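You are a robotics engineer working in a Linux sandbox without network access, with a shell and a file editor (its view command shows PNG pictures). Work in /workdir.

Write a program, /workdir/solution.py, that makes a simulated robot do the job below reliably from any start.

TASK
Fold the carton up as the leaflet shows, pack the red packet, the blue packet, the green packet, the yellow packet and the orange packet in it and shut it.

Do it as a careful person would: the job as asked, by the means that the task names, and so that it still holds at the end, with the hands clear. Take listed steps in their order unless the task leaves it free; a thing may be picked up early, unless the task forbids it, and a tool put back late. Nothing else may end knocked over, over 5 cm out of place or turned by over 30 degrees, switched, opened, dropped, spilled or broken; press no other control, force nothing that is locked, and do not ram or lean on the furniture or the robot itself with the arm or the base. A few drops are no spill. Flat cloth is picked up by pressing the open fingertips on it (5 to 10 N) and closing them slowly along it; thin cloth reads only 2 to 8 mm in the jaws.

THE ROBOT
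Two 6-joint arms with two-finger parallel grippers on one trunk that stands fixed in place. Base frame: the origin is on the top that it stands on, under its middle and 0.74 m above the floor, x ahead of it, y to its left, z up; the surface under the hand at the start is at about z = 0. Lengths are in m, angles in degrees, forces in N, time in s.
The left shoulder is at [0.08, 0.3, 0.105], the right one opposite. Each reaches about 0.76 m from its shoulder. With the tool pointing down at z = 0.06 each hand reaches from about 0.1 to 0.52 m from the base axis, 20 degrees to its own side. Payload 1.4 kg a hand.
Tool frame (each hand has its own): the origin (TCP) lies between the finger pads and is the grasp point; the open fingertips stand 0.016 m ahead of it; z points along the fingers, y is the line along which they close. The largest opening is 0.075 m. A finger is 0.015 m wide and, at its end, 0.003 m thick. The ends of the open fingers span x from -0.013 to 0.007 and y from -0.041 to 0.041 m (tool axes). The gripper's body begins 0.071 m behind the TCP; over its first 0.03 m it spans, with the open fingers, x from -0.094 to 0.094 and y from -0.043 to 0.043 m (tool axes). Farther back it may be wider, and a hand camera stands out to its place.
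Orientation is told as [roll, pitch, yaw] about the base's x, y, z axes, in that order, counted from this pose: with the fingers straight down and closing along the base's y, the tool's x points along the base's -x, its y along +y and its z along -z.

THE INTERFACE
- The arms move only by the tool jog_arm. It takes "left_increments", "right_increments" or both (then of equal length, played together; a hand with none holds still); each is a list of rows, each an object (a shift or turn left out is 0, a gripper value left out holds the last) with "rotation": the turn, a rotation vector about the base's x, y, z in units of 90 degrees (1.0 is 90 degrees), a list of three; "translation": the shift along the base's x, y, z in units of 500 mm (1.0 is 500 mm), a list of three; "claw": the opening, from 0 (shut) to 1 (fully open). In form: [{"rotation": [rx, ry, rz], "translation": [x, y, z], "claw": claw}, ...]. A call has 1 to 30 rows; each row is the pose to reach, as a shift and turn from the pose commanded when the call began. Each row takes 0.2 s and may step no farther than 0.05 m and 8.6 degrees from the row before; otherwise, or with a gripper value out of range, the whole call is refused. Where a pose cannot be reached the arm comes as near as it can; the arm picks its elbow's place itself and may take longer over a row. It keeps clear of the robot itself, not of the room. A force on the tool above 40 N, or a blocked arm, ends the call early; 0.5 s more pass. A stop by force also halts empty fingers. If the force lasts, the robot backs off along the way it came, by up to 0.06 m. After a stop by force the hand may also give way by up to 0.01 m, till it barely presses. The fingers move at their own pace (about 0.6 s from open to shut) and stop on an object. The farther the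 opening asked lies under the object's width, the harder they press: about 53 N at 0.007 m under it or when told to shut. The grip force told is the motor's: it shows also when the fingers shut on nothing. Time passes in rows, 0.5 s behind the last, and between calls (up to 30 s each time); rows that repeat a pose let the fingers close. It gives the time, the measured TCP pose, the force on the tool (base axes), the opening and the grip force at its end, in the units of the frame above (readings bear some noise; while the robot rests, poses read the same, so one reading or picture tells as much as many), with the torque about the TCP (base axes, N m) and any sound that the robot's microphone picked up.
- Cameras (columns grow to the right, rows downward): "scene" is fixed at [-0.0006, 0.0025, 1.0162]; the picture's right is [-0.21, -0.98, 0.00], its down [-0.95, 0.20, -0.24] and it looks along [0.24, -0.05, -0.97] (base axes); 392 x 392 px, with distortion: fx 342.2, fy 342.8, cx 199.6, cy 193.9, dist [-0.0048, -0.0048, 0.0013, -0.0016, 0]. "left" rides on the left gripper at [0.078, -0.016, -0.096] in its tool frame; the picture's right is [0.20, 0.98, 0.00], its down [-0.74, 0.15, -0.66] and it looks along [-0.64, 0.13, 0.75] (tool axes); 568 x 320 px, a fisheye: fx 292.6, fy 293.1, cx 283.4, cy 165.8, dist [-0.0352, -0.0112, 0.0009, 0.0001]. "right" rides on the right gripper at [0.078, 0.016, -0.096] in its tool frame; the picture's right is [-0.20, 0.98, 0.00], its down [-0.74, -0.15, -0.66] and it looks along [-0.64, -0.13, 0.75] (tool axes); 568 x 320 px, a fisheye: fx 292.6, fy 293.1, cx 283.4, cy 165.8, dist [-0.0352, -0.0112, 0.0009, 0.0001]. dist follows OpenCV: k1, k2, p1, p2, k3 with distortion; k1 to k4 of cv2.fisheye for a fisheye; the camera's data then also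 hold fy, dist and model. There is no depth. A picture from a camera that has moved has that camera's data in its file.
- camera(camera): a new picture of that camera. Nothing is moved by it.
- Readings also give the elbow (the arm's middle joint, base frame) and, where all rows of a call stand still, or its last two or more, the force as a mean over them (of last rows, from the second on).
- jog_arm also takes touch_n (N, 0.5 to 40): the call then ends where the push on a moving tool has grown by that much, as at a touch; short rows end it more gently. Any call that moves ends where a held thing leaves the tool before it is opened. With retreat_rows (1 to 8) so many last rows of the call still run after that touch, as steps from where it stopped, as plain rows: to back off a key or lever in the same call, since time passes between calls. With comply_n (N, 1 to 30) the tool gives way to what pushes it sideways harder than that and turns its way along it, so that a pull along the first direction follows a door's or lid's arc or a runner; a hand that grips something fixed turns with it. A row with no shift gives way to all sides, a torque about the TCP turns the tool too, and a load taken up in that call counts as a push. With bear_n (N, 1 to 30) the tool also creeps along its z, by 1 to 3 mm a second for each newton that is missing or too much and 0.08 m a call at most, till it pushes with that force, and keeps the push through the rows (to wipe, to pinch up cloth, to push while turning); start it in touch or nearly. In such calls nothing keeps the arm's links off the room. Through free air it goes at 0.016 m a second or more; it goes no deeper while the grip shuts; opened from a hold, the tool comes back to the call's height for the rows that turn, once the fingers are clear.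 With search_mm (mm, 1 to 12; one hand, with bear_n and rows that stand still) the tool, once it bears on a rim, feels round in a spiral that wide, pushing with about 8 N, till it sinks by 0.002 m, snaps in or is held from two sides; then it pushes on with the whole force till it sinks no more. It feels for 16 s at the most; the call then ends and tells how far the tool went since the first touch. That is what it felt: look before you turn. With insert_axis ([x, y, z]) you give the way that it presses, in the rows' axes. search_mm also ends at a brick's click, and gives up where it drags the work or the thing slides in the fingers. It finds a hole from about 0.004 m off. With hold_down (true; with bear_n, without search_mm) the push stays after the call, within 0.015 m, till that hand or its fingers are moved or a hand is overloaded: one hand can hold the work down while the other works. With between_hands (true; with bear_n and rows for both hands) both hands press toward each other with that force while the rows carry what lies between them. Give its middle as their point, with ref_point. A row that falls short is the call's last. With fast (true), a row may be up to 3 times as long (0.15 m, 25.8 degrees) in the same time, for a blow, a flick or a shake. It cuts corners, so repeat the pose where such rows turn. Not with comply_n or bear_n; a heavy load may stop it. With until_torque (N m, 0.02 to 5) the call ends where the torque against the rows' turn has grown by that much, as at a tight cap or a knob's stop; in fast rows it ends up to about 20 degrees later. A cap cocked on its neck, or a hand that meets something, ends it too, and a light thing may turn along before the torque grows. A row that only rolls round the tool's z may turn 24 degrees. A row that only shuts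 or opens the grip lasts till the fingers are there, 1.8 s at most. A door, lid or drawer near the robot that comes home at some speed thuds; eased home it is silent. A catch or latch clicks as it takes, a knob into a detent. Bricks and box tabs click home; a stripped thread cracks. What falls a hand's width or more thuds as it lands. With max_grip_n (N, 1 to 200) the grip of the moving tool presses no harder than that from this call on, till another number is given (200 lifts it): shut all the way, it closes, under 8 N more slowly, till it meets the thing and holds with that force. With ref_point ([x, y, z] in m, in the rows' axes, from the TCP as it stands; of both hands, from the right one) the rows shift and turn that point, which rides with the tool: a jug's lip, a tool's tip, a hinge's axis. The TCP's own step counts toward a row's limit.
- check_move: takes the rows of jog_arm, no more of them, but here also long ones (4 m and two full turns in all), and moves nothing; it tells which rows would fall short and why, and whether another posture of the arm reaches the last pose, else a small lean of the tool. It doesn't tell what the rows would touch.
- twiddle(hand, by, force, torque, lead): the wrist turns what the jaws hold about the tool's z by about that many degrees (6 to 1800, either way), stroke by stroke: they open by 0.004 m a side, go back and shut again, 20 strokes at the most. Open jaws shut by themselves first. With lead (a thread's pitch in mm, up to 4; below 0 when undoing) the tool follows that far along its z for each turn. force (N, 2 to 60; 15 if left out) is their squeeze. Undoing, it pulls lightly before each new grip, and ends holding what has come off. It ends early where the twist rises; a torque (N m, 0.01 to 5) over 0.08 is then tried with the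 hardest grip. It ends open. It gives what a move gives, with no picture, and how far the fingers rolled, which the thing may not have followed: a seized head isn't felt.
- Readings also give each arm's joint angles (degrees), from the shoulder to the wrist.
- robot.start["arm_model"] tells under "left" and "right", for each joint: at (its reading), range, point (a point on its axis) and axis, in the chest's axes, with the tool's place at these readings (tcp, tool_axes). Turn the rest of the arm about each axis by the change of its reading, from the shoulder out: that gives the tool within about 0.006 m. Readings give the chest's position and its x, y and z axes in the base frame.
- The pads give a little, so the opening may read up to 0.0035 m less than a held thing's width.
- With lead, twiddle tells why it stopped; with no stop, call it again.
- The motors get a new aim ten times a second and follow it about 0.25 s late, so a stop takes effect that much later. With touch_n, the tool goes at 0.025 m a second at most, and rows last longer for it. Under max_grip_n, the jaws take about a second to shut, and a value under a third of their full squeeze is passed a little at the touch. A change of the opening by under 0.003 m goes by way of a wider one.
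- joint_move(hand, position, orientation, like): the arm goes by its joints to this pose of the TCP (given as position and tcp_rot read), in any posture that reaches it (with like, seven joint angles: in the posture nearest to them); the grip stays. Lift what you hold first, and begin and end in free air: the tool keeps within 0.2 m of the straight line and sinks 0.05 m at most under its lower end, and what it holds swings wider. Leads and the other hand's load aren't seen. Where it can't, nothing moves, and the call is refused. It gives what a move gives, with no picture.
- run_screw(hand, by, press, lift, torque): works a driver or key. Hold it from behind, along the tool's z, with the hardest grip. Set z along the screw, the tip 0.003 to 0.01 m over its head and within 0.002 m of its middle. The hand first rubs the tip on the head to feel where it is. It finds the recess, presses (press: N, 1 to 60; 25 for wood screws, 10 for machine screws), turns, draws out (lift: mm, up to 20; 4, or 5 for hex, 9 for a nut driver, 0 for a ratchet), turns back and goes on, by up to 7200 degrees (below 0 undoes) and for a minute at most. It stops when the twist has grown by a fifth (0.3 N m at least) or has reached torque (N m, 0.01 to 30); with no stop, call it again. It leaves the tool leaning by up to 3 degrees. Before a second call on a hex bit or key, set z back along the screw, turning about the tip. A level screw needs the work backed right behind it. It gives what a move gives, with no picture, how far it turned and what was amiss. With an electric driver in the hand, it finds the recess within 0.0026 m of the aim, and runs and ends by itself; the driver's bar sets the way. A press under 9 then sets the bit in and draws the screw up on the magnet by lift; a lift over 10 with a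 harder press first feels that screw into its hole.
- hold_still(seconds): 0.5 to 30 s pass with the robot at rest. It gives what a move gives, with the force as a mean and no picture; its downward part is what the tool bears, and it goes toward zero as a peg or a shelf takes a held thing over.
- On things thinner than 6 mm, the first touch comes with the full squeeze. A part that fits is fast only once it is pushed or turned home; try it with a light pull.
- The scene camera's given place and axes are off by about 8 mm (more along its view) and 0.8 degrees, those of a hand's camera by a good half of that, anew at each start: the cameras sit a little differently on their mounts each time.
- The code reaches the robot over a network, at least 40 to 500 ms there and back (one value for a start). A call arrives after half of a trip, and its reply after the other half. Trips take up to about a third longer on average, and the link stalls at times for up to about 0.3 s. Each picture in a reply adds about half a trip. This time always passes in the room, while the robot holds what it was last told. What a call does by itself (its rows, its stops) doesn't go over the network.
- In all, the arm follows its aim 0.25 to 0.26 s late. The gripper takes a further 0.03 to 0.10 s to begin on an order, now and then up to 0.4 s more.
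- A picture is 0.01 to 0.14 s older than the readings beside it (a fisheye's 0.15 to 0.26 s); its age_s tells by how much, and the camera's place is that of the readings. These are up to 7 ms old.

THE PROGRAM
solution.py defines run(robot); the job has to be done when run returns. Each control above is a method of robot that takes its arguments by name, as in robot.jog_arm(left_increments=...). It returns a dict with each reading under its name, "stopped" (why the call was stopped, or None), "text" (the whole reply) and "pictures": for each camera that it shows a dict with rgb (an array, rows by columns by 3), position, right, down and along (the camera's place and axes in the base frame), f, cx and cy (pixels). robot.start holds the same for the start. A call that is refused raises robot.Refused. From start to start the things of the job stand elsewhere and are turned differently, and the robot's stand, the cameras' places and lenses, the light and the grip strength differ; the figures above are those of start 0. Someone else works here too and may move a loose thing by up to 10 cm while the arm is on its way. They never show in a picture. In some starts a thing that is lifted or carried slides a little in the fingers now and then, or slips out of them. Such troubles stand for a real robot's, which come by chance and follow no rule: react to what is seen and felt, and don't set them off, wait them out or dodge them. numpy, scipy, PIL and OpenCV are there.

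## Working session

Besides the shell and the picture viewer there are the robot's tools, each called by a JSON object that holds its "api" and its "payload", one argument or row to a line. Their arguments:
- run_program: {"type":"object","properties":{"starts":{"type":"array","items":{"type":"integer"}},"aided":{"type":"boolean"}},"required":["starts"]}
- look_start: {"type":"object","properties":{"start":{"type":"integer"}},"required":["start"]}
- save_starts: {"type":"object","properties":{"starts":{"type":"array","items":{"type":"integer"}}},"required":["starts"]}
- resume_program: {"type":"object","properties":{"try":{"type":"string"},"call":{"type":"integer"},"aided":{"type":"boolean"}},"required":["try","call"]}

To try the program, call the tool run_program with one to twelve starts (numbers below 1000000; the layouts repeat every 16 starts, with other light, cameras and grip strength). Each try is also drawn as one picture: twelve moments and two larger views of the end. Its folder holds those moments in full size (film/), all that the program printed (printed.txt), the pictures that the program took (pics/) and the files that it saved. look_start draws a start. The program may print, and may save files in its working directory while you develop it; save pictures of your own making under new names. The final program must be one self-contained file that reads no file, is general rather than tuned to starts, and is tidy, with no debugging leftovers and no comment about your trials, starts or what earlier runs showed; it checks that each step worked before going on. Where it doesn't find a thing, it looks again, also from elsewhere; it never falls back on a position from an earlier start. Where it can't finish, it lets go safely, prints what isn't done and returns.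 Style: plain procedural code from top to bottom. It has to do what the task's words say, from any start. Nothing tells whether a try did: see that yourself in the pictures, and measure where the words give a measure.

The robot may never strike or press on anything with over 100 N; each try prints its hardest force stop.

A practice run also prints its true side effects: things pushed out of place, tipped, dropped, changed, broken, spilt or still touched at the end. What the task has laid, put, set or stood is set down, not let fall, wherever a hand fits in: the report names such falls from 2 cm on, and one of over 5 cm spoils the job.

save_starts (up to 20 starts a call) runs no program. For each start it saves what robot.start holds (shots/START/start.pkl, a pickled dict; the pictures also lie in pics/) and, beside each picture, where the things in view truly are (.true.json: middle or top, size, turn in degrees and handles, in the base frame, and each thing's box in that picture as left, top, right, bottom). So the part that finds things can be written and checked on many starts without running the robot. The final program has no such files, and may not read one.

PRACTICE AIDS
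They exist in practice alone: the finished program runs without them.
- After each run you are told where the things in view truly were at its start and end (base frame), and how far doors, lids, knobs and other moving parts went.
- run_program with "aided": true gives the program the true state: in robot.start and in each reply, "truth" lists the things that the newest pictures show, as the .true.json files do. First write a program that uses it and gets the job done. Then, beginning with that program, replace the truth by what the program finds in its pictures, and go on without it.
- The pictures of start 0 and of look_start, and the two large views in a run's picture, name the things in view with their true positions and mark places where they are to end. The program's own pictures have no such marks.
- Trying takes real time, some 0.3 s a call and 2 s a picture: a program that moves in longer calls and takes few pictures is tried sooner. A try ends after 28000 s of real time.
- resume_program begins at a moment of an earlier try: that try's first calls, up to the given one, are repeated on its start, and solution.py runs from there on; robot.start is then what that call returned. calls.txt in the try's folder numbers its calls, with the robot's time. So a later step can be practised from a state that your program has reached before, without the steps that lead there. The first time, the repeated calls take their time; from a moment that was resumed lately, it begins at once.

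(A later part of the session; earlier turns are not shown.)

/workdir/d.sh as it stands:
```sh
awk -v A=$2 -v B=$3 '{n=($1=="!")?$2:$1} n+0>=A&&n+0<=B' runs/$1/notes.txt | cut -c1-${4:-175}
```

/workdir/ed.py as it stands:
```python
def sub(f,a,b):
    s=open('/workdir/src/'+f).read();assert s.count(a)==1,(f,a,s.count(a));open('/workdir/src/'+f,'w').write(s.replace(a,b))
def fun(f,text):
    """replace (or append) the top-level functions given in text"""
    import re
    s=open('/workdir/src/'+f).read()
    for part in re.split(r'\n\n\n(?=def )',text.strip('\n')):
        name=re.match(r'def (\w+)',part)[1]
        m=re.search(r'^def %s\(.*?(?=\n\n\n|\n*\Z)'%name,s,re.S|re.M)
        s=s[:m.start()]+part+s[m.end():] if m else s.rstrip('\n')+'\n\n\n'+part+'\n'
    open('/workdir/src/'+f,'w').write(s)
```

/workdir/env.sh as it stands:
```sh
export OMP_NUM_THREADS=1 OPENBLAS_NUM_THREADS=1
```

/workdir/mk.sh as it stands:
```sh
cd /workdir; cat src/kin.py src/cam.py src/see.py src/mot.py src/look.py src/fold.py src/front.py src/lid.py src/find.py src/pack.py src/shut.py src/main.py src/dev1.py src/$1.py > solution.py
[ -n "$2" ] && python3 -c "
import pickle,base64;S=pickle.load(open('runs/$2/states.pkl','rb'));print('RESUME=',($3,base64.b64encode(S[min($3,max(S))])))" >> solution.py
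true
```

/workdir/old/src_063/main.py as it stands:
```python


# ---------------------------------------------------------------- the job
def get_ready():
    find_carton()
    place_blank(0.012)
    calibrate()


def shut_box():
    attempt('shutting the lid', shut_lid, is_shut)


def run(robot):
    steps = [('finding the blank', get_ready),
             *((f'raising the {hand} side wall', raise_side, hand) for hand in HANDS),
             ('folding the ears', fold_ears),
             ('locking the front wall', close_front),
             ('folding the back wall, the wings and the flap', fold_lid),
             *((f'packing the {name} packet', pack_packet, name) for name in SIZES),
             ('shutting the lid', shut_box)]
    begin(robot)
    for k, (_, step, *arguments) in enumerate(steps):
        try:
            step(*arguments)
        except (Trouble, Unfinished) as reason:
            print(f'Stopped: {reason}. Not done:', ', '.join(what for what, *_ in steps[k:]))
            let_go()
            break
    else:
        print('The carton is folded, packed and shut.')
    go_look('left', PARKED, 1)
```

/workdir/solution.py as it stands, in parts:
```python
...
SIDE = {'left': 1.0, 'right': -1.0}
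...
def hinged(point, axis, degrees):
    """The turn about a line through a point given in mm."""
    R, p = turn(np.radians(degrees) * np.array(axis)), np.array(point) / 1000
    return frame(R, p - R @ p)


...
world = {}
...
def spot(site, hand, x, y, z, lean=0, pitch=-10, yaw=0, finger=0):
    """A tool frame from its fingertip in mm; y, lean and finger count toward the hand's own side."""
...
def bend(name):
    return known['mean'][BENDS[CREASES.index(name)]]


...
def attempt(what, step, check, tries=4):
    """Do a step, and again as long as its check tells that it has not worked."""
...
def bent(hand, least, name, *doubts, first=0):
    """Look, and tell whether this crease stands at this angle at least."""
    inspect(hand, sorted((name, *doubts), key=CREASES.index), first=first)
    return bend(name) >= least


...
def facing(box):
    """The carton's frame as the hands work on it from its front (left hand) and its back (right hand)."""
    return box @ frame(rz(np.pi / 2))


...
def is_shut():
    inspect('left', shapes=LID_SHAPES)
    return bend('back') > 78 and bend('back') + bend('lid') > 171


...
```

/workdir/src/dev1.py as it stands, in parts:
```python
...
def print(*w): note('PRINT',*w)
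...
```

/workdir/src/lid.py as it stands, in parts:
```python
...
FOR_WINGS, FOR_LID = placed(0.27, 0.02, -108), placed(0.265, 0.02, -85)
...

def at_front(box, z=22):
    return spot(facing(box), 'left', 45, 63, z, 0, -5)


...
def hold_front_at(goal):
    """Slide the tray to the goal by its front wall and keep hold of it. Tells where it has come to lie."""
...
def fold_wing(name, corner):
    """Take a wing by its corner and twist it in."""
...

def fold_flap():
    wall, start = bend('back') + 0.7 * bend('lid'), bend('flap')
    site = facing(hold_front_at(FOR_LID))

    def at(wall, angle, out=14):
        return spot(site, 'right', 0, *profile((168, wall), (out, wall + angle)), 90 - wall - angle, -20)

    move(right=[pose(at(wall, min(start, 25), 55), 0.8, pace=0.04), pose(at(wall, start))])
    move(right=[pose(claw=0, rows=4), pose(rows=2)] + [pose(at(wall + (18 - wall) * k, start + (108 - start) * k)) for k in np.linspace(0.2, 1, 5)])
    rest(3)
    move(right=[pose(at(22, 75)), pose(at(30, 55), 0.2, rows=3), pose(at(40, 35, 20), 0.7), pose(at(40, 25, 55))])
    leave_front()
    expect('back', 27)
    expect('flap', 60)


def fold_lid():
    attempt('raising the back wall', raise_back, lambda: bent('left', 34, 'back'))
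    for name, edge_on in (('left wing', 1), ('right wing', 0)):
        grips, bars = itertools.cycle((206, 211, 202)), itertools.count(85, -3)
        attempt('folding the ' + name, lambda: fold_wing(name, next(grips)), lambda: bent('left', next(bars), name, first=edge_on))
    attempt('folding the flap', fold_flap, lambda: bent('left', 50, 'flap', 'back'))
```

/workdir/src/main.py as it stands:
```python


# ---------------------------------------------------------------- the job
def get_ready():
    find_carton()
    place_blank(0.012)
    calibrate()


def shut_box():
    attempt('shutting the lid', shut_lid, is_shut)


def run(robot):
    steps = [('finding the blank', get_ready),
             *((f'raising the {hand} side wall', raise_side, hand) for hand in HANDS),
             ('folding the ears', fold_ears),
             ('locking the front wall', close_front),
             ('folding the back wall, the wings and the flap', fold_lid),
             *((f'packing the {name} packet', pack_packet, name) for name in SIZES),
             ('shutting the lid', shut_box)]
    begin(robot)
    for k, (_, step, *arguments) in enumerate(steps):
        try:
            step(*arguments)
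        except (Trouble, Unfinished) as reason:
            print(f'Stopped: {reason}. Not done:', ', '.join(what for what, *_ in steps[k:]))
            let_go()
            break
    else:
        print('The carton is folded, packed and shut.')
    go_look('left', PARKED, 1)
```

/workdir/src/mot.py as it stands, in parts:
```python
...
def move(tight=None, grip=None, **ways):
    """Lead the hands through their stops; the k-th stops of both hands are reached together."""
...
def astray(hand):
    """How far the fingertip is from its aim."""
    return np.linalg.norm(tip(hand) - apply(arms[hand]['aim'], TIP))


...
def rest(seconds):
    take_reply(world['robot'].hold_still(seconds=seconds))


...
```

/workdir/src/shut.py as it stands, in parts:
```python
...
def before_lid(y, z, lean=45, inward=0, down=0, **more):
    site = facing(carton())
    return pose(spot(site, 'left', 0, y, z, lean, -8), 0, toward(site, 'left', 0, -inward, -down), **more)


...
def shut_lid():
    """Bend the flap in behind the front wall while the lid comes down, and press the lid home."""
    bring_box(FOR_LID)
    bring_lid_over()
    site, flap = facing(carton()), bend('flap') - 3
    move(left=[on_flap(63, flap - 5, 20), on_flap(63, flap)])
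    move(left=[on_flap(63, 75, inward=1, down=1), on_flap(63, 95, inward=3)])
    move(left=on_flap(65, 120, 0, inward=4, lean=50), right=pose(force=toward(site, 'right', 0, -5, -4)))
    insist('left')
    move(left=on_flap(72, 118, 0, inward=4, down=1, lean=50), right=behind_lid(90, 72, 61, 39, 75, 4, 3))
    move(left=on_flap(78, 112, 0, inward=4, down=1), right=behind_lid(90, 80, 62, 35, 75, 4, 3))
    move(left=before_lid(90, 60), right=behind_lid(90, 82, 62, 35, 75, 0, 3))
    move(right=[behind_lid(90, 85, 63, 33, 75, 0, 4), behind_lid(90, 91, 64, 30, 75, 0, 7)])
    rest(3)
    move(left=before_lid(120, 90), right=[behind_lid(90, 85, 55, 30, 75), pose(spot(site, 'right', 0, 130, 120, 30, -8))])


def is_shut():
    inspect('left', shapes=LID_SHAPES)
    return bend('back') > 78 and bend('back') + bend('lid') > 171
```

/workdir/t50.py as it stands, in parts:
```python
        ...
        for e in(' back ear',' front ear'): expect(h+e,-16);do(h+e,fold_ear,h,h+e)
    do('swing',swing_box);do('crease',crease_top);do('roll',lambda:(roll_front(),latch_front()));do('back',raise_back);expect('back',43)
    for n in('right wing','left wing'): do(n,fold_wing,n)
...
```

```bash
cd /workdir && sh d.sh 069_start34 203 420 110 | grep "carry\|let_go\|!\|TROUBLE" | cut -c1-100; cat runs/069_start34/printed.txt | cut -c1-200 | tail -5
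```

```text
220 carry red=381,265,72,-56,0 | l 187,277,70 e1,0,-2 f1,0,-2 w26/23
221 carry red=203,45,70,1,0 | l 7,57,71 e-3,-2,-1 f-3,3,-2 w26/23
226 carry red=199,45,34,1,1 | l 5,59,35 e0,1,-2 f-1,-1,-3 w26/22
227 carry red=198,49,13,1,1 | l 5,61,13 e0,3,3 f1,-1,7 w26/23
241 carry blu=303,282,74,-56,1 | l 109,297,71 e2,-2,-1 f0,0,-3 w25/21
242 carry blu=203,-2,70,0,1 | l 6,11,70 e0,0,-2 f-2,4,-2 w25/21
245 carry blu=202,1,35,0,1 | l 7,14,34 e1,1,-1 f1,0,2 w25/21
246 carry blu=201,4,12,0,2 | l 6,17,11 e0,3,3 f0,-1,8 w25/21
266 carry gre=290,200,74,-55,1 | l 97,213,72 e1,-1,0 f0,1,-3 w27/23
267 carry gre=199,-29,70,0,1 | l 5,-15,70 e-1,-1,-2 f-2,4,-2 w27/23
271 carry gre=198,-26,37,0,1 | l 5,-14,36 e-1,1,-1 f-3,6,-1 w27/23
272 carry gre=198,-24,14,0,2 | l 5,-12,12 e-2,3,2 f1,0,5 w27/23
298 carry yel=268,-390,74,110,1 | r 79,-370,73 e1,2,1 f-1,-1,-3 w23/25
299 carry yel=193,-55,71,178,1 | r 1,-37,71 e-4,2,-1 f-2,-3,0 w23/25
305 carry yel=198,-56,34,179,2 | r 8,-39,35 e2,-1,0 f-1,0,-3 w23/24
306 carry yel=196,-61,12,179,2 | r 6,-42,12 e0,-4,4 f1,1,7 w23/24
332 carry ora=332,-325,77,109,2 | r 141,-308,73 e1,0,1 f-1,1,-3 w23/25
333 carry ora=192,-75,74,179,1 | r 2,-57,73 e-4,3,1 f-1,-4,-2 w23/24
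338 carry ora=193,-79,33,178,1 | r 6,-61,33 e-1,-1,-2 f2,4,0 w23/24
339 carry ora=194,-80,12,178,1 | r 6,-62,10 e0,-2,3 f0,1,6 w23/24
353 let_go box=268,33,2,-84,0 F=90 LB=102 RB=102 RW=76 red=329,37,13,-83,0 blu=296,29,12,-85,0 gre=2
354 let_go box=266,50,2,-88,0 B=87 L=30 RB=89 red=327,51,13,-87,0 blu=295,45,12,-89,0 gre=267,47,13,
366 let_go box=264,34,2,-85,0 LB=100 L=43 RB=100 red=325,38,13,-84,0 blu=293,30,12,-87,0 gre=266,31,
367 let_go box=263,52,2,-89,0 B=87 L=31 RB=89 RW=74 red=325,53,13,-88,0 blu=292,48,12,-91,0 gre=265,
379 let_go box=263,37,2,-85,0 LB=98 L=43 RB=98 red=324,42,13,-84,0 blu=292,35,12,-87,0 gre=265,36,13
380 let_go box=261,53,2,-88,0 B=89 LB=90 L=32 RB=89 red=323,56,13,-87,0 blu=291,50,12,-90,0 gre=264,
392 let_go box=264,34,2,-85,0 LB=99 L=43 RB=98 red=325,40,13,-83,0 blu=293,33,12,-87,0 gre=266,33,13
393 let_go box=261,53,2,-88,0 B=86 LB=89 L=32 RB=89 red=323,58,13,-87,0 blu=291,52,12,-90,0 gre=263,
```

```bash
cd /workdir && . ./env.sh && python3 - <<'E'
from ed import *
sub('lid.py', '''def at_front(box, z=22):
    return spot(facing(box), 'left', 45, 63, z, 0, -5)''', '''def at_front(box, z=22):
    """The left hand astride the front wall, and above any packets."""
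    return spot(facing(box), 'left', 45, 63, max(z, 30 * bool(world['packets'])), 0, -5)''')
sub('lid.py', '''def fold_flap():''', '''def fold_wings():
    for name, edge_on in (('left wing', 1), ('right wing', 0)):
        grips, bars = itertools.cycle((206, 211, 202)), itertools.count(85, -3)
        stands = lambda least: bent('left', least, name, first=edge_on)
        if not stands(85):
            attempt('folding the ' + name, lambda: fold_wing(name, next(grips)), lambda: stands(next(bars)))


def fold_flap():''')
fun('lid.py', '''def fold_lid():
    attempt('raising the back wall', raise_back, lambda: bent('left', 34, 'back'))
    fold_wings()
    attempt('folding the flap', fold_flap, lambda: bent('left', 50, 'flap', 'back'))''')
fun('main.py', '''def shut_box():
    def check():
        if is_shut():
            return True
        if bend('back') + bend('lid') < 100:
            fold_wings()

    attempt('shutting the lid', shut_lid, check)''')
E
cat > src/e31.py <<'E'

def main():
    is_shut(); fold_wings(); shut_box()
E
grep -n "^35[3-8] " runs/069_start34/calls.txt;  sh d.sh 069_start34 350 358 200 | sed 's/red=.*ora=[^ ]*//'; sh mk.sh e31 069_start34 354; python3 -m py_compile solution.py && echo ok
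```

```text
353:353 835.7 s jog_arm
354:354 837.8 s jog_arm
355:355 841.4 s jog_arm
356:356 841.5 s camera
357:357 841.8 s camera
358:358 876.2 s jog_arm
350 bring_lid_over | l -70,3,44 e-4,-2,-6 f-1,-1,4 w0/40 | r 248,3,43 e0,-1,-1 f0,0,2 w0/36
351 bring_lid_over box=265,14,2,-84,0 B=91 L=18 RB=90  | r 54,-3,102 e-4,-8,7 f4,-4,0 w20/0
352 bring_lid_over box=265,15,4,-84,2 F=91 LB=98 L=43 RB=98 RW=77  | r 40,-4,72 e0,-9,22 f15,-2,14 w74/
353 let_go box=268,33,2,-84,0 F=90 LB=102 RB=102 RW=76  | l -58,11,87 e-2,12,2 f0,1,-2 w15/0
354 let_go box=266,50,2,-88,0 B=87 L=30 RB=89  | r 61,1,89 e-2,0,4 f0,1,-2 w75/0
357 LOOK l 0.54 270,54,-89 err 5,4,0 B=47 L=20(-1) P=65(+4) RW=81(+5) 30s
358 turn_box box=267,50,2,-89,0 B=47 LB=88 L=21 RB=87 RS=88  | l -6,100,29 e-2,0,-1 f1,1,4 w2/52 | r 33
ok
```

{"api": "resume_program", "payload": {
  "try": "069_start34",
  "call": 354,
  "aided": true
}}

```text
start 34: the program ran to its end; ended at 1056 s after 64 calls; force stops 0; side effects: none; picture: runs/070_start34/film.png
truly, at the start (base frame, m): carton middle [0.186, -0.055, 0.002], turned -77.0 degrees; red packet middle [0.377, 0.264, 0.019], turned -55.0 degrees; blue packet middle [0.298, 0.282, 0.018], turned -55.0 degrees; green packet middle [0.287, 0.201, 0.019], turned -55.0 degrees; yellow packet middle [0.268, -0.389, 0.018], turned 110.0 degrees; orange packet middle [0.33, -0.324, 0.018], turned 110.0 degrees; left order board middle [0.315, 0.257, 0.005], turned -145.0 degrees; right order board middle [0.299, -0.357, 0.005], turned 20.0 degrees; carton right lid wing middle [0.382, -0.122, 0.002], turned to 0.0 degrees (shut 90.0, open 0.0); carton right back ear middle [0.299, -0.152, 0.002], turned to 0.0 degrees (shut 90.0, open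 0.0); carton left lid wing middle [0.334, 0.09, 0.002], turned to 0.0 degrees (shut 90.0, open 0.0); carton right side middle [0.212, -0.171, 0.002], turned to 0.0 degrees (shut 90.0, open 0.0); carton leaflet middle [0.577, -0.096, 0.133], turned -92.0 degrees; carton left back ear middle [0.246, 0.08, 0.002], turned to 0.0 degrees (shut 90.0, open 0.0); orange t-shirt middle [0.411, 0.579, 0.035], its own corners (two of the hem, then the upper outer ends) [[0.383, 0.545, 0.006], [0.394, 0.603, 0.005], [0.379, 0.665, 0.005], [0.448, 0.531, 0.005]], the middle of its top edge [0.427, 0.635, 0.026], 20% lying open; carton lid middle [0.355, -0.017, 0.002], turned to -0.0 degrees (shut 90.0, open 0.0)
truly, at the end (base frame, m): carton middle [0.272, 0.019, 0.002], turned 165.0 degrees; red packet middle [0.329, 0.001, 0.013], turned -105.0 degrees; carton inside top [0.272, 0.017, 0.003], turned 165.0 degrees; blue packet middle [0.296, 0.005, 0.012], turned -107.0 degrees; green packet middle [0.271, 0.016, 0.013], turned -107.0 degrees; yellow packet middle [0.246, 0.026, 0.012], turned 74.0 degrees; orange packet middle [0.208, 0.039, 0.012], turned 73.0 degrees; carton lid flap middle [0.229, -0.148, 0.141], turned to 61.4 degrees (shut 90.0, open 0.0); carton wall top middle [0.289, 0.08, 0.047], turned to 76.3 degrees (shut 90.0, open 0.0); carton right side middle [0.179, 0.043, 0.024], turned to 88.6 degrees (shut 90.0, open 0.0); carton inner wall middle [0.288, 0.076, 0.026], turned to 102.5 degrees (shut 90.0, open 0.0); carton front wall middle [0.289, 0.083, 0.024], turned to 89.5 degrees (shut 90.0, open 0.0); right order board middle [0.299, -0.357, 0.005], turned 20.0 degrees; carton left lid wing middle [0.328, -0.131, 0.088], turned to 90.8 degrees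 (shut 90.0, open 0.0); carton lid middle [0.236, -0.118, 0.076], turned to 17.1 degrees (shut 90.0, open 0.0); carton right back ear middle [0.187, -0.026, 0.025], turned to 87.0 degrees (shut 90.0, open 0.0)
truly, parts that move: carton right lid wing turns from 90 (shut) to 0 (open) degrees: 0 at the start, 0 to 79.1 on the way, 63.1 at the end; carton right back ear turns from 90 (shut) to 0 (open) degrees: 0 at the start, 0 to 102.2 on the way, 87 at the end; carton left lid wing turns from 90 (shut) to 0 (open) degrees: 0 at the start, 0 to 91 on the way, 90.8 at the end; carton right side turns from 90 (shut) to 0 (open) degrees: 0 at the start, 0 to 88.7 on the way, 88.6 at the end; carton left back ear turns from 90 (shut) to 0 (open) degrees: 0 at the start, 0 to 102.2 on the way, 88.1 at the end; carton lid turns from 90 (shut) to 0 (open) degrees: -0 at the start, -0.8 to 43.3 on the way, 17.1 at the end; carton left side turns from 90 (shut) to 0 (open) degrees: 90.4 at the start, 89.7 to 90.4 on the way, 89.7 at the end; carton wall top turns from 90 (shut) to 0 (open) degrees: 76.9 at the start, 76.2 to 77.2 on the way, 76.3 at the end
```

```bash
cd /workdir && sh d.sh 070_start34 354 480 260 | sed -E 's/(red|blu|gre|yel|ora)=[^ ]* //g' | grep -v "leave_front\|take_front\|rest" | cut -c1-130 | head -60; cat runs/070_start34/printed.txt | cut -c1-200 | tail -5
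```

```text
360 LOOK l 0.55 270,53,-89 err 5,3,-1 B=50 L=15(-6) P=68(+7) RW=81(+5) 32s
363 LOOK l 0.56 269,52,-89 err 4,2,-1 L=15(-5) P=67(+6) LW=88 RW=82(+6) 2s
366 LOOK l 0.57 269,51,-89 err 4,1,-1 L=16(-5) P=66(+5) RW=82(+6) 2s
368 hold_front_at box=269,18,2,254,0 B=46 | l -63,47,29 e1,0,-1 f1,0,1 w9/37
370 LOOK l 0.67 270,18,-106 err 1,0,0 P=66(+5) 1s
371 fold_wing box=269,19,2,254,0 L=20 P=62 | r 111,-101,138 e2,-1,0 f-3,1,2 w53/0
   ! 372 jog_arm stopped in row 26 (right hand): the held thing left the tool
375 fold_wing box=270,21,2,254,0 L=15 P=59 RW=79 | r 131,-62,128 e1,0,1 f-2,1,2 w0/40
377 fold_wing box=272,20,2,255,0 B=34 P=60 RW=63 RS=89 | r 201,-99,191 e-2,-1,3 f-1,0,-2 w18/0
381 LOOK l 0.47 275,20,-106 err 3,0,-1 P=66(+6) RW=17 3s
383 hold_front_at | l -61,48,30 e-2,1,0 f-1,1,3 w9/37
385 LOOK l 0.49 271,20,-106 err -1,-1,-1 B=52(+17) P=67(+8) 1s
386 fold_wing | r 128,-124,133 e2,0,0 f-3,-1,3 w52/0
387 fold_wing | r 129,-63,133 e-1,2,2 f-2,0,1 w0/37
389 fold_wing box=272,20,2,255,0 P=61 | r 201,-93,190 e-1,2,3 f-1,-2,-3 w19/0
393 LOOK l 0.47 275,19,-105 err 3,-1,0 P=66(+5) RW=17 3s
395 hold_front_at box=272,21,2,255,0 | l -61,47,28 e-2,0,-2 f0,1,2 w9/36
397 LOOK l 0.53 271,19,-105 err -1,-2,0 B=53(+18) P=67(+6) 1s
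398 fold_wing | r 125,-125,126 e3,-2,0 f-2,0,2 w52/0
399 fold_wing | r 127,-63,124 e1,1,0 f-1,1,3 w0/37
401 fold_wing box=274,19,2,256,0 | r 199,-99,190 e-2,0,2 f-1,-3,-3 w19/0
405 LOOK l 0.47 276,18,-105 err 2,-1,-1 P=67(+5) RW=50 3s
407 hold_front_at box=271,20,2,254,0 | l -62,47,29 e-1,1,-1 f1,2,2 w9/37
409 LOOK l 0.49 271,18,-106 err 0,-2,0 B=55(+19) P=67(+5) RB=83(-4) 1s
410 fold_wing | r 114,-110,136 e3,1,-1 f-2,0,1 w52/0
411 fold_wing P=60 | r 131,-61,128 e2,1,0 f-2,1,2 w0/40
413 fold_wing box=272,19,2,255,0 B=35 P=61 | r 201,-96,189 e-2,0,2 f-1,-2,-2 w19/0
417 LOOK l 0.47 274,17,-105 err 2,-2,0 P=66(+5) RB=83(-4) LW=86(-5) RW=51 2s
```

```bash
cd /workdir && grep -n "wing" src/see.py; sed -n '/^def fold_wing(/,/^def fold_wings/p' src/lid.py; grep "^37[1-5] " runs/070_start34/calls.txt
```

```text
20:        ('wing', 'lid', [(228.9, 91.9), (117, 91.9), (120.4, 101), (131.1, 113), (146.9, 123), (159.6, 129.1),
def fold_wing(name, corner):
    """Take a wing by its corner and twist it in."""
    side, first, rests = SIDE[name.split()[0]], np.clip(bend(name), 12, 72), bend('back') + 0.7 * bend('lid')
    box = hold_front_at(FOR_WINGS)

    def at(wall, angle, along=corner):
        wing = box @ hinged((66.6, 0, 1.5), (0, -1, 0), wall) @ hinged((173, side * 91.9, 1.5), (side, 0, 0), angle)
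        R = wing[:3, :3] @ np.array([[0, 0, -1], [-side, 0, 0], [0, side, 0]])
        return frame(R, apply(wing, np.array([along, side * 123, 1.5]) / 1000) - R @ TIP)

    move(right=[pose(at(55, max(50, first), 295), 0.7, pace=0.04), pose(at(rests + 2, first + 3, 245)), pose(at(rests, first))])
    move(right=[pose(at(np.interp(first, (12, 40), (48, rests)), first), 0, rows=4), pose(rows=2),
                *(pose(at(min(40 + a / 3, 60), a)) for a in np.linspace(first + 18, 160, 10))])
    rest(7)
    move(right=[pose(at(wall, a)) for wall, a in ((58, 140), (52, 120), (46, 97))] + [pose(claw=0.25, rows=3), pose(at(46, 90, 295))])
    leave_front()
    expect(name, 88)


def fold_wings():
371 893.5 s jog_arm
372 899.7 s jog_arm
373 900.5 s joint_move
374 901.4 s joint_move
375 902.8 s jog_arm
```

```bash
cd /workdir && sed -n 1,45p src/see.py; sh d.sh 070_start34 371 375 300 | sed -E 's/(red|blu|gre|yel|ora)=[^ ]* //g'
```

```text
# ---------------------------------------------------------------- the carton's cut (mm; x toward the lid, z inward)
def band(start, end, width, tapered=None):
    return [(start, -width), (start, width), (end, tapered or width), (end, -(tapered or width))]


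# Each panel with its parent and its corners; the first two corners lie on its crease. The base can tip on the table.
PANELS = {'base': (None, band(-66.5, 66.6, 96.5)),
          'front': ('base', band(-66.5, -111.5, 96.5)),
          'top': ('front', band(-111.5, -118.3, 93.1)),
          'inner': ('top', band(-118.3, -161.4, 93.1, 90.5)),
          'back': ('base', band(66.6, 111.6, 96.5)),
          'lid': ('back', band(111.6, 234.6, 91.9)),
          'flap': ('lid', band(234.6, 272.6, 87.8, 75.4))}
for name, parent, corners in (
        ('side', 'base', [(-63.2, 96.5), (63.2, 96.5), (63.2, 141.6), (-63.2, 141.6)]),
        ('front ear', '{} side', [(-63.2, 99.9), (-63.2, 139.7), (-101.3, 139.7), (-121.7, 129.6), (-121.7, 99.9)]),
        ('back ear', '{} side', [(63.2, 99.9), (63.2, 139.7), (96.7, 139.7), (116.3, 129.6), (116.3, 99.9)]),
        ('wing', 'lid', [(228.9, 91.9), (117, 91.9), (120.4, 101), (131.1, 113), (146.9, 123), (159.6, 129.1),
                         (214.7, 129.1)])):
    PANELS.update({f'{hand} {name}': (parent.format(hand), np.array(corners) * (1, SIDE[hand])) for hand in HANDS})
CREASES = list(PANELS)
SLOTS = [((-59.8, 37), (-59.8, 70)), ((-59.8, -37), (-59.8, -70))]


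def hinged(point, axis, degrees):
    """The turn about a line through a point given in mm."""
    R, p = turn(np.radians(degrees) * np.array(axis)), np.array(point) / 1000
    return frame(R, p - R @ p)


def placed(x, y, yaw):
    return frame(rz(np.radians(yaw)), (x, y, 0))


def heading(T):
    return np.degrees(np.arctan2(T[1, 0], T[0, 0]))


def borders(name):
    """The starts, ends and outward normals of a panel's borders."""
    starts = np.c_[PANELS[name][1], np.zeros(len(PANELS[name][1]))]
    ends = np.roll(starts, -1, 0)
    out = np.cross(ends - starts, (0, 0, 1))
371 fold_wing box=269,19,2,254,0 L=20 P=62 | r 111,-101,138 e2,-1,0 f-3,1,2 w53/0
   ! 372 jog_arm stopped in row 26 (right hand): the held thing left the tool
375 fold_wing box=270,21,2,254,0 L=15 P=59 RW=79 | r 131,-62,128 e1,0,1 f-2,1,2 w0/40
```

```bash
cd /workdir && . ./env.sh && python3 - <<'E'
from ed import *
sub('lid.py', '''    side, first, rests = SIDE[name.split()[0]], np.clip(bend(name), 12, 72), bend('back') + 0.7 * bend('lid')
    box = hold_front_at(FOR_WINGS)
''', '''    side, first, kink = SIDE[name.split()[0]], np.clip(bend(name), 12, 72), bend('lid')
    rests, flat = bend('back') + 0.7 * kink, first < 30
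    box = hold_front_at(FOR_WINGS)
''')
sub('lid.py', '''        wing = box @ hinged((66.6, 0, 1.5), (0, -1, 0), wall) @ hinged((173, side * 91.9, 1.5), (side, 0, 0), angle)
''', '''        lid = box @ hinged((66.6, 0, 1.5), (0, -1, 0), wall - 0.7 * kink) @ hinged((111.6, 0, 1.5), (0, -1, 0), kink)
        wing = lid @ hinged((173, side * 91.9, 1.5), (side, 0, 0), angle)
''')
sub('lid.py', "side * 123, 1.5]", "side * (123 if flat else 120), 1.5]")
sub('lid.py', "np.interp(first, (12, 40), (48, rests))", "48 if flat else rests")
sub('lid.py', "bent('left', least, name, first=edge_on)", "bent('left', least, name, 'back', first=edge_on)")
E
sh mk.sh e31 069_start34 354; python3 -m py_compile solution.py && echo ok
```

```text
ok
```

{"api": "resume_program", "payload": {
  "try": "069_start34",
  "call": 354,
  "aided": true
}}

```text
start 34: the program ran to its end; ended at 1025 s after 50 calls; force stops 0; side effects: none; picture: runs/071_start34/film.png
truly, at the start (base frame, m): carton middle [0.186, -0.055, 0.002], turned -77.0 degrees; red packet middle [0.377, 0.264, 0.019], turned -55.0 degrees; blue packet middle [0.298, 0.282, 0.018], turned -55.0 degrees; green packet middle [0.287, 0.201, 0.019], turned -55.0 degrees; yellow packet middle [0.268, -0.389, 0.018], turned 110.0 degrees; orange packet middle [0.33, -0.324, 0.018], turned 110.0 degrees; left order board middle [0.315, 0.257, 0.005], turned -145.0 degrees; right order board middle [0.299, -0.357, 0.005], turned 20.0 degrees; carton right lid wing middle [0.382, -0.122, 0.002], turned to 0.0 degrees (shut 90.0, open 0.0); carton right back ear middle [0.299, -0.152, 0.002], turned to 0.0 degrees (shut 90.0, open 0.0); carton left lid wing middle [0.334, 0.09, 0.002], turned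 to 0.0 degrees (shut 90.0, open 0.0); carton right side middle [0.212, -0.171, 0.002], turned to 0.0 degrees (shut 90.0, open 0.0); carton leaflet middle [0.577, -0.096, 0.133], turned -92.0 degrees; carton left back ear middle [0.246, 0.08, 0.002], turned to 0.0 degrees (shut 90.0, open 0.0); orange t-shirt middle [0.411, 0.579, 0.035], its own corners (two of the hem, then the upper outer ends) [[0.383, 0.545, 0.006], [0.394, 0.603, 0.005], [0.379, 0.665, 0.005], [0.448, 0.531, 0.005]], the middle of its top edge [0.427, 0.635, 0.026], 20% lying open; carton lid middle [0.355, -0.017, 0.002], turned to -0.0 degrees (shut 90.0, open 0.0)
truly, at the end (base frame, m): carton middle [0.267, 0.054, 0.002], turned -179.0 degrees; red packet middle [0.328, 0.053, 0.013], turned -88.0 degrees; carton inside top [0.267, 0.052, 0.003], turned -179.0 degrees; blue packet middle [0.295, 0.048, 0.012], turned -91.0 degrees; green packet middle [0.268, 0.052, 0.013], turned -91.0 degrees; yellow packet middle [0.241, 0.053, 0.012], turned 90.0 degrees; orange packet middle [0.202, 0.056, 0.012], turned 89.0 degrees; carton wall top middle [0.265, 0.117, 0.047], turned to 79.7 degrees (shut 90.0, open 0.0); carton inner wall middle [0.265, 0.113, 0.026], turned to 99.2 degrees (shut 90.0, open 0.0); carton front wall middle [0.265, 0.12, 0.024], turned to 89.5 degrees (shut 90.0, open 0.0); carton right side middle [0.17, 0.051, 0.024], turned to 88.7 degrees (shut 90.0, open 0.0); right order board middle [0.299, -0.357, 0.005], turned 20.0 degrees; carton right lid wing middle [0.176, -0.051, 0.1], turned to 85.5 degrees (shut 90.0, open 0.0); carton right back ear middle [0.197, -0.012, 0.025], turned to 87.4 degrees (shut 90.0, open 0.0); carton lid flap middle [0.27, -0.077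, 0.168], turned to 37.3 degrees (shut 90.0, open 0.0); carton lid middle [0.269, -0.064, 0.093], turned to 25.2 degrees (shut 90.0, open 0.0)
truly, parts that move: carton right lid wing turns from 90 (shut) to 0 (open) degrees: 0 at the start, 0 to 145.2 on the way, 85.5 at the end; carton right back ear turns from 90 (shut) to 0 (open) degrees: 0 at the start, 0 to 104.2 on the way, 87.4 at the end; carton left lid wing turns from 90 (shut) to 0 (open) degrees: 0 at the start, 0 to 90.9 on the way, 90.8 at the end; carton right side turns from 90 (shut) to 0 (open) degrees: 0 at the start, 0 to 88.8 on the way, 88.7 at the end; carton left back ear turns from 90 (shut) to 0 (open) degrees: 0 at the start, 0 to 104.2 on the way, 104.2 at the end; carton lid turns from 90 (shut) to 0 (open) degrees: -0 at the start, -0 to 46.7 on the way, 25.2 at the end; carton wall top turns from 90 (shut) to 0 (open) degrees: 77 at the start, 76.9 to 80.3 on the way, 79.7 at the end; carton lid flap turns from 90 (shut) to 0 (open) degrees: 61 at the start, 15.7 to 86.2 on the way, 37.3 at the end
```

```bash
cd /workdir && sh d.sh 071_start34 354 480 260 | sed -E 's/(red|blu|gre|yel|ora)=[^ ]* //g' | grep -v "leave_front\|take_front\|rest\|hold_front" | cut -c1-130 | head -50; cat runs/071_start34/printed.txt | cut -c1-200 | tail -5
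```

```text
360 LOOK l 0.55 270,53,-89 err 5,3,0 B=50 L=15 P=67(+6) RW=81(+5) 31s
363 LOOK l 0.56 269,51,-89 err 4,1,0 B=49 L=16(-5) P=66(+5) LW=88 RW=81(+6) 4s
366 LOOK l 0.56 269,51,-89 err 4,1,0 B=49 L=16(-4) P=66(+5) RW=82(+6) 4s
370 LOOK l 0.65 271,18,-106 err 2,-1,0 P=66(+5) 1s
371 fold_wing L=20 P=65 | r 114,-100,136 e2,-1,3 f-1,1,2 w53/0
372 fold_wing L=17 P=62 | r 129,-63,125 e1,1,0 f-2,0,2 w0/41
374 fold_wing box=271,19,2,255,0 B=35 P=63 RW=63 RS=89 | r 196,-96,189 e-1,-1,2 f-1,0,-2 w19/0
378 LOOK l 0.63 279,22,-103 err 4,0,0 B=36 RW=64 5s
382 LOOK l 0.65 272,19,-106 err 2,-2,0 1s
383 fold_wing box=270,21,2,254,0 L=21 P=86 | r 151,-101,124 e3,-1,2 f1,1,2 w52/0
384 fold_wing box=279,29,36,249,21 L=43 P=56 RW=125 | r 173,-41,141 e26,15,11 f11,-4,19 w6/52
386 fold_wing box=275,25,19,252,10 B=11 I=100 P=37 RW=86 T=80 | r 207,-85,189 e-1,0,2 f0,-1,-2 w18/0
390 LOOK l 0.58 279,23,-108 err 4,-1,-1 B=15 L=15(-6) P=65(+28) RW=86 4s
391 turn_box box=275,24,2,252,0 F=90 L=21 | l 0,101,40 e1,0,10 f1,-1,4 w2/52 | r 300,81,159 e2,0,-1 f-1,-1,2 w18/0
392 turn_box box=268,24,2,-87,0 LS=91 | l -3,97,77 e-3,3,2 f0,-1,-3 w23/0
395 LOOK l 0.54 272,26,-87 err 4,2,0 L=15(-5) P=64(+27) 1s
396 bring_lid_over | l -70,4,45 e-4,0,-5 f0,0,4 w0/40 | r 250,3,48 e1,-1,-4 f0,0,1 w0/40
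397 bring_lid_over B=71 L=47 | r 55,-1,101 e-5,-5,6 f2,-4,0 w20/0
398 bring_lid_over box=268,25,1,-87,0 B=91 L=44 RB=101 | r 38,-2,76 e-5,-6,25 f12,-1,19 w74/0
399 let_go box=270,36,1,-86,0 LB=104 L=42 RB=104 | l -57,6,87 e1,4,2 f0,0,-2 w14/0
400 let_go box=268,53,2,-88,0 B=84 L=39 RB=89 | r 54,-1,89 e-2,-2,4 f1,0,-3 w75/0
403 LOOK l 0.51 270,56,-89 err 3,2,0 B=92 L=87(+61) P=86(+49) 27s
```

```bash
cd /workdir && . ./env.sh && python3 - <<'E'
from ed import *
sub('lid.py', '''    side, first, kink = SIDE[name.split()[0]], np.clip(bend(name), 12, 72), bend('lid')
    rests, flat = bend('back') + 0.7 * kink, first < 30
''','''    side, first, rests = SIDE[name.split()[0]], np.clip(bend(name), 12, 72), bend('back') + 0.7 * bend('lid')
''')
sub('lid.py', '''        lid = box @ hinged((66.6, 0, 1.5), (0, -1, 0), wall - 0.7 * kink) @ hinged((111.6, 0, 1.5), (0, -1, 0), kink)
        wing = lid @ hinged((173, side * 91.9, 1.5), (side, 0, 0), angle)
''', '''        wing = box @ hinged((66.6, 0, 1.5), (0, -1, 0), wall) @ hinged((173, side * 91.9, 1.5), (side, 0, 0), angle)
''')
sub('lid.py', "side * (123 if flat else 120), 1.5]", "side * 123, 1.5]")
sub('lid.py', "48 if flat else rests", "48 if first < 30 else rests")
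sub('lid.py', '''    """The left hand astride the front wall, and above any packets."""
    return spot(facing(box), 'left', 45, 63, max(z, 30 * bool(world['packets'])), 0, -5)''', '''    return spot(facing(box), 'left', 45, 63, z, 0, -5)''')
fun('lid.py','''def fold_wings():
    for name, edge_on in (('left wing', 1), ('right wing', 0)):
        grips, bars = itertools.cycle((206, 210, 202)), itertools.count(85, -2)
        attempt('folding the ' + name, lambda: fold_wing(name, next(grips)), lambda: bent('left', next(bars), name, first=edge_on))''')
fun('main.py', '''def shut_box():
    attempt('shutting the lid', shut_lid, is_shut)''')
E
for f in runs/06[0-3]*/notes.txt; do grep -B1 "^[0-9]* rest" $f | grep shut_lid | sed -E 's/(red|blu|gre|yel|ora|box)=[^ ]* //g' | sed "s#^#${f:5:11} #" | cut -c1-130; done
```

```text
061_start1/ 314 shut_lid B=89 LB=90 L=94 P=85 RB=91 | r 40,-6,27 e1,0,-2 f2,-3,5 w75/1
061_start10 365 shut_lid B=88 L=95 P=84 RB=90 | r 40,-7,26 e1,1,-3 f2,-2,6 w75/2
061_start12 402 shut_lid B=88 LB=91 L=94 P=86 RB=91 | r 38,-8,27 e-1,1,-2 f1,-2,4 w75/1
061_start2/ 337 shut_lid B=89 LB=90 L=94 P=86 RB=92 T=81 | r 37,-5,26 e-2,-4,-3 f3,-3,6 w75/0
061_start3/ 321 shut_lid B=88 L=95 P=85 RB=91 | r 37,-11,25 e2,-1,-4 f2,-2,5 w75/0
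061_start7/ 326 shut_lid B=88 L=95 P=84 RB=90 | r 41,-7,27 e1,-1,-2 f2,-2,5 w75/1
061_start8/ 325 shut_lid B=90 L=93 P=87 RB=92 | r 39,-5,26 e1,0,-3 f3,-2,5 w75/0
061_start9/ 329 shut_lid B=88 L=94 P=85 RB=90 T=83 | r 41,-7,26 e1,1,-3 f3,-3,6 w75/0
062_start16 320 shut_lid B=88 L=95 P=84 RB=90 | r 40,-8,26 e2,0,-3 f2,-3,6 w75/1
062_start20 340 shut_lid P=95 | r 39,-5,40 e-8,1,11 f5,-1,10 w75/0
062_start20 361 shut_lid | r 26,-2,70 e-20,7,41 f5,-3,20 w74/0
062_start20 382 shut_lid | r 26,-4,72 e-23,9,43 f5,-2,21 w74/0
062_start21 330 shut_lid B=89 LB=90 L=94 P=86 RB=92 | r 40,5,27 e0,0,-3 f3,-2,5 w75/1
062_start22 328 shut_lid B=88 P=94 | r 45,-4,41 e-6,2,12 f5,-2,11 w75/0
062_start22 349 shut_lid LB=94 RB=94 | r 32,-6,65 e-10,2,36 f7,-5,23 w74/0
062_start22 370 shut_lid | r 31,-3,70 e-19,6,41 f4,-3,22 w74/0
062_start22 391 shut_lid | r 31,-6,68 e-10,7,39 f7,-2,24 w74/0
062_start27 331 shut_lid B=88 | r 40,-11,41 e-5,-1,12 f7,-4,10 w75/2
062_start29 377 shut_lid B=87 P=94 | r 46,-2,41 e-6,4,11 f5,-2,10 w75/2
062_start29 398 shut_lid L=75 | r 32,-3,69 e-22,8,40 f4,-3,22 w74/0
062_start29 424 shut_lid | r 48,-1,75 e-29,4,46 f6,-4,17 w75/0
062_start31 331 shut_lid B=89 LB=90 L=94 P=86 RB=92 | r 40,-3,26 e2,0,-4 f2,-2,4 w75/1
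063_start20 351 shut_lid B=88 L=94 P=85 RB=90 | r 39,-3,26 e0,-1,-3 f2,-3,6 w75/2
063_start27 362 shut_lid B=88 L=95 P=85 RB=91 | r 39,-8,26 e2,-1,-3 f2,-2,6 w75/0
063_start29 366 shut_lid B=88 LB=90 L=95 P=85 RB=91 | r 44,-2,25 e1,1,-4 f2,-4,5 w75/0
063_start30 360 shut_lid B=88 L=95 P=84 RB=90 | r 42,7,26 e1,-1,-4 f3,-4,4 w75/1
063_start34 360 shut_lid | r 50,-2,68 e-22,6,39 f8,-3,16 w75/1
063_start34 386 shut_lid | r 48,0,70 e-27,6,41 f7,-2,15 w75/3
063_start34 412 shut_lid | r 53,-2,66 e-25,6,37 f6,-3,15 w75/0
063_start34 438 shut_lid RB=95 | r 57,-1,62 e-24,5,33 f5,-3,14 w75/0
063_start35 348 shut_lid B=88 LB=90 L=95 P=85 RB=91 | r 36,-12,25 e2,-2,-4 f3,-2,6 w75/0
063_start44 398 shut_lid B=88 L=95 P=84 RB=90 | r 42,-6,26 e-1,1,-3 f2,-3,4 w75/0
```

```bash
cd /workdir && . ./env.sh && python3 - <<'E'
from ed import *
sub('shut.py', '''    rest(3)
    move(left=before_lid(120, 90)''', '''    rest(3)
    world['lid home'] = astray('right') < 0.009
    move(left=before_lid(120, 90)''')
sub('shut.py', "    return bend('back') > 78", "    return world.get('lid home') and bend('back') > 78")
import glob,re
import numpy as np
for f in sorted(glob.glob('runs/06[0-3]*/notes.txt')):
    last={};out=[];prev=None
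    for l in open(f):
        w=l.split()
        if len(w)<2: continue
        for m in re.finditer(r'(red|blu|gre|yel|ora|box)=(-?\d+),(-?\d+),(-?\d+),(-?\d+),(-?\d+)',l):
            v=np.array(m.groups()[1:],int)
            if m[1] in last and m[1]!='box' and w[1] not in('carry','turn_box','push_up','let_go','bring_lid_over','shut_lid') and np.abs(v-last[m[1]])[:2].max()>9: out.append((w[0],w[1],m[1],(v-last[m[1]])[:4].tolist()))
            last[m[1]]=v
        if w[1]=='swing_box' and prev=='swing_box': sw=last['box']
        if w[1]!='swing_box' and prev=='swing_box' and w[1]!='rest': out.append(('swing',last['box'][[0,1,3]].tolist()))
        prev=w[1]
    print(f[5:16],str(out)[:230])
E
```

```text
060_start13 [('301', 'turn_tray', 'red', [147, -27, 0, 276]), ('301', 'turn_tray', 'blu', [115, -6, 0, 275]), ('301', 'turn_tray', 'gre', [77, 37, 0, 275]), ('301', 'turn_tray', 'yel', [43, 59, 0, 275]), ('301', 'turn_tray', 'ora', [6, 93, 0,
061_start1/ [('swing', [237, -4, 267]), ('295', 'turn_tray', 'red', [154, -29, 0, -84]), ('295', 'turn_tray', 'blu', [119, -5, 0, -84]), ('295', 'turn_tray', 'gre', [81, 32, 0, -84]), ('295', 'turn_tray', 'yel', [48, 56, 0, -84]), ('295', 'tu
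061_start10 [('swing', [239, -8, 268]), ('272', 'pack', 'red', [0, 10, 0, 4]), ('340', 'pack', 'yel', [0, 10, 0, 3]), ('346', 'turn_tray', 'red', [146, -92, 0, 274]), ('346', 'turn_tray', 'blu', [109, -55, 0, 273]), ('346', 'turn_tray', 'gre'
061_start12 [('swing', [238, -10, 267]), ('377', 'pack', 'yel', [0, 10, 0, -3]), ('383', 'turn_tray', 'red', [148, -36, 0, -83]), ('383', 'turn_tray', 'blu', [113, -6, 0, -84]), ('383', 'turn_tray', 'gre', [86, 22, 0, -83]), ('383', 'turn_tra
061_start2/ [('swing', [231, -18, 268]), ('320', 'turn_tray', 'red', [124, -37, 0, -83]), ('320', 'turn_tray', 'blu', [96, -13, 0, -83]), ('320', 'turn_tray', 'gre', [71, 14, 0, -83]), ('320', 'turn_tray', 'yel', [39, 33, 0, -83]), ('320', 't
061_start3/ [('swing', [242, -13, 267]), ('265', 'hover', 'yel', [30, -45, 0, 0]), ('298', 'pack', 'yel', [0, 10, 0, -2]), ('304', 'turn_tray', 'red', [133, -80, 0, 277]), ('304', 'turn_tray', 'blu', [104, -43, 0, 276]), ('304', 'turn_tray', 
061_start7/ [('swing', [239, -10, 268]), ('310', 'turn_tray', 'red', [134, -38, 0, -84]), ('310', 'turn_tray', 'blu', [103, -12, 0, -84]), ('310', 'turn_tray', 'gre', [76, 13, 0, -84]), ('310', 'turn_tray', 'yel', [47, 40, 0, -84]), ('310', '
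061_start8/ [('swing', [235, -8, 268]), ('148', 'latch_front', 'yel', [-3, -12, 1, 1]), ('238', 'pack', 'red', [0, 11, 0, -356]), ('306', 'turn_tray', 'red', [154, -36, 0, 275]), ('306', 'turn_tray', 'blu', [118, -10, 0, 275]), ('306', 'turn_
061_start9/ [('137', 'swing_box', 'yel', [-22, -12, 0, 32]), ('swing', [243, -5, 267]), ('313', 'turn_tray', 'red', [137, -88, 0, -85]), ('313', 'turn_tray', 'blu', [106, -57, 0, -85]), ('313', 'turn_tray', 'gre', [71, -21, 0, -85]), ('313', 
062_start16 [('swing', [238, -5, 268]), ('298', 'pack', 'yel', [-1, -10, 0, -1])]
062_start20 [('swing', [237, -7, 267])]
062_start21 [('swing', [227, -17, 268]), ('308', 'pack', 'yel', [-1, -10, 0, 357])]
062_start22 [('122', 'swing_box', 'yel', [-21, -14, 0, 0]), ('swing', [235, -3, 267])]
062_start27 [('swing', [238, -9, 268]), ('238', 'pack', 'red', [0, 10, 0, -359])]
062_start29 [('swing', [235, -7, 268]), ('280', 'pack', 'red', [0, 11, 0, 1])]
062_start30 [('swing', [224, -11, 269])]
062_start31 [('swing', [234, -9, 268]), ('309', 'pack', 'yel', [-1, -12, 0, -2])]
063_start20 [('swing', [236, -6, 267])]
063_start22 [('swing', [235, -5, 267])]
063_start27 [('swing', [238, -10, 268])]
063_start29 [('swing', [233, -8, 268])]
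063_start30 [('swing', [222, -11, 268])]
063_start34 [('swing', [231, -12, 268])]
063_start35 [('swing', [243, -13, 268])]
063_start44 [('swing', [240, -4, 267])]
```

```bash
cd /workdir && . ./env.sh && cat src/e0.py; sh mk.sh e0; python3 -m py_compile solution.py && echo ok; mkdir -p old/src_072; cp src/*.py old/src_072/
```

```text
ok
```

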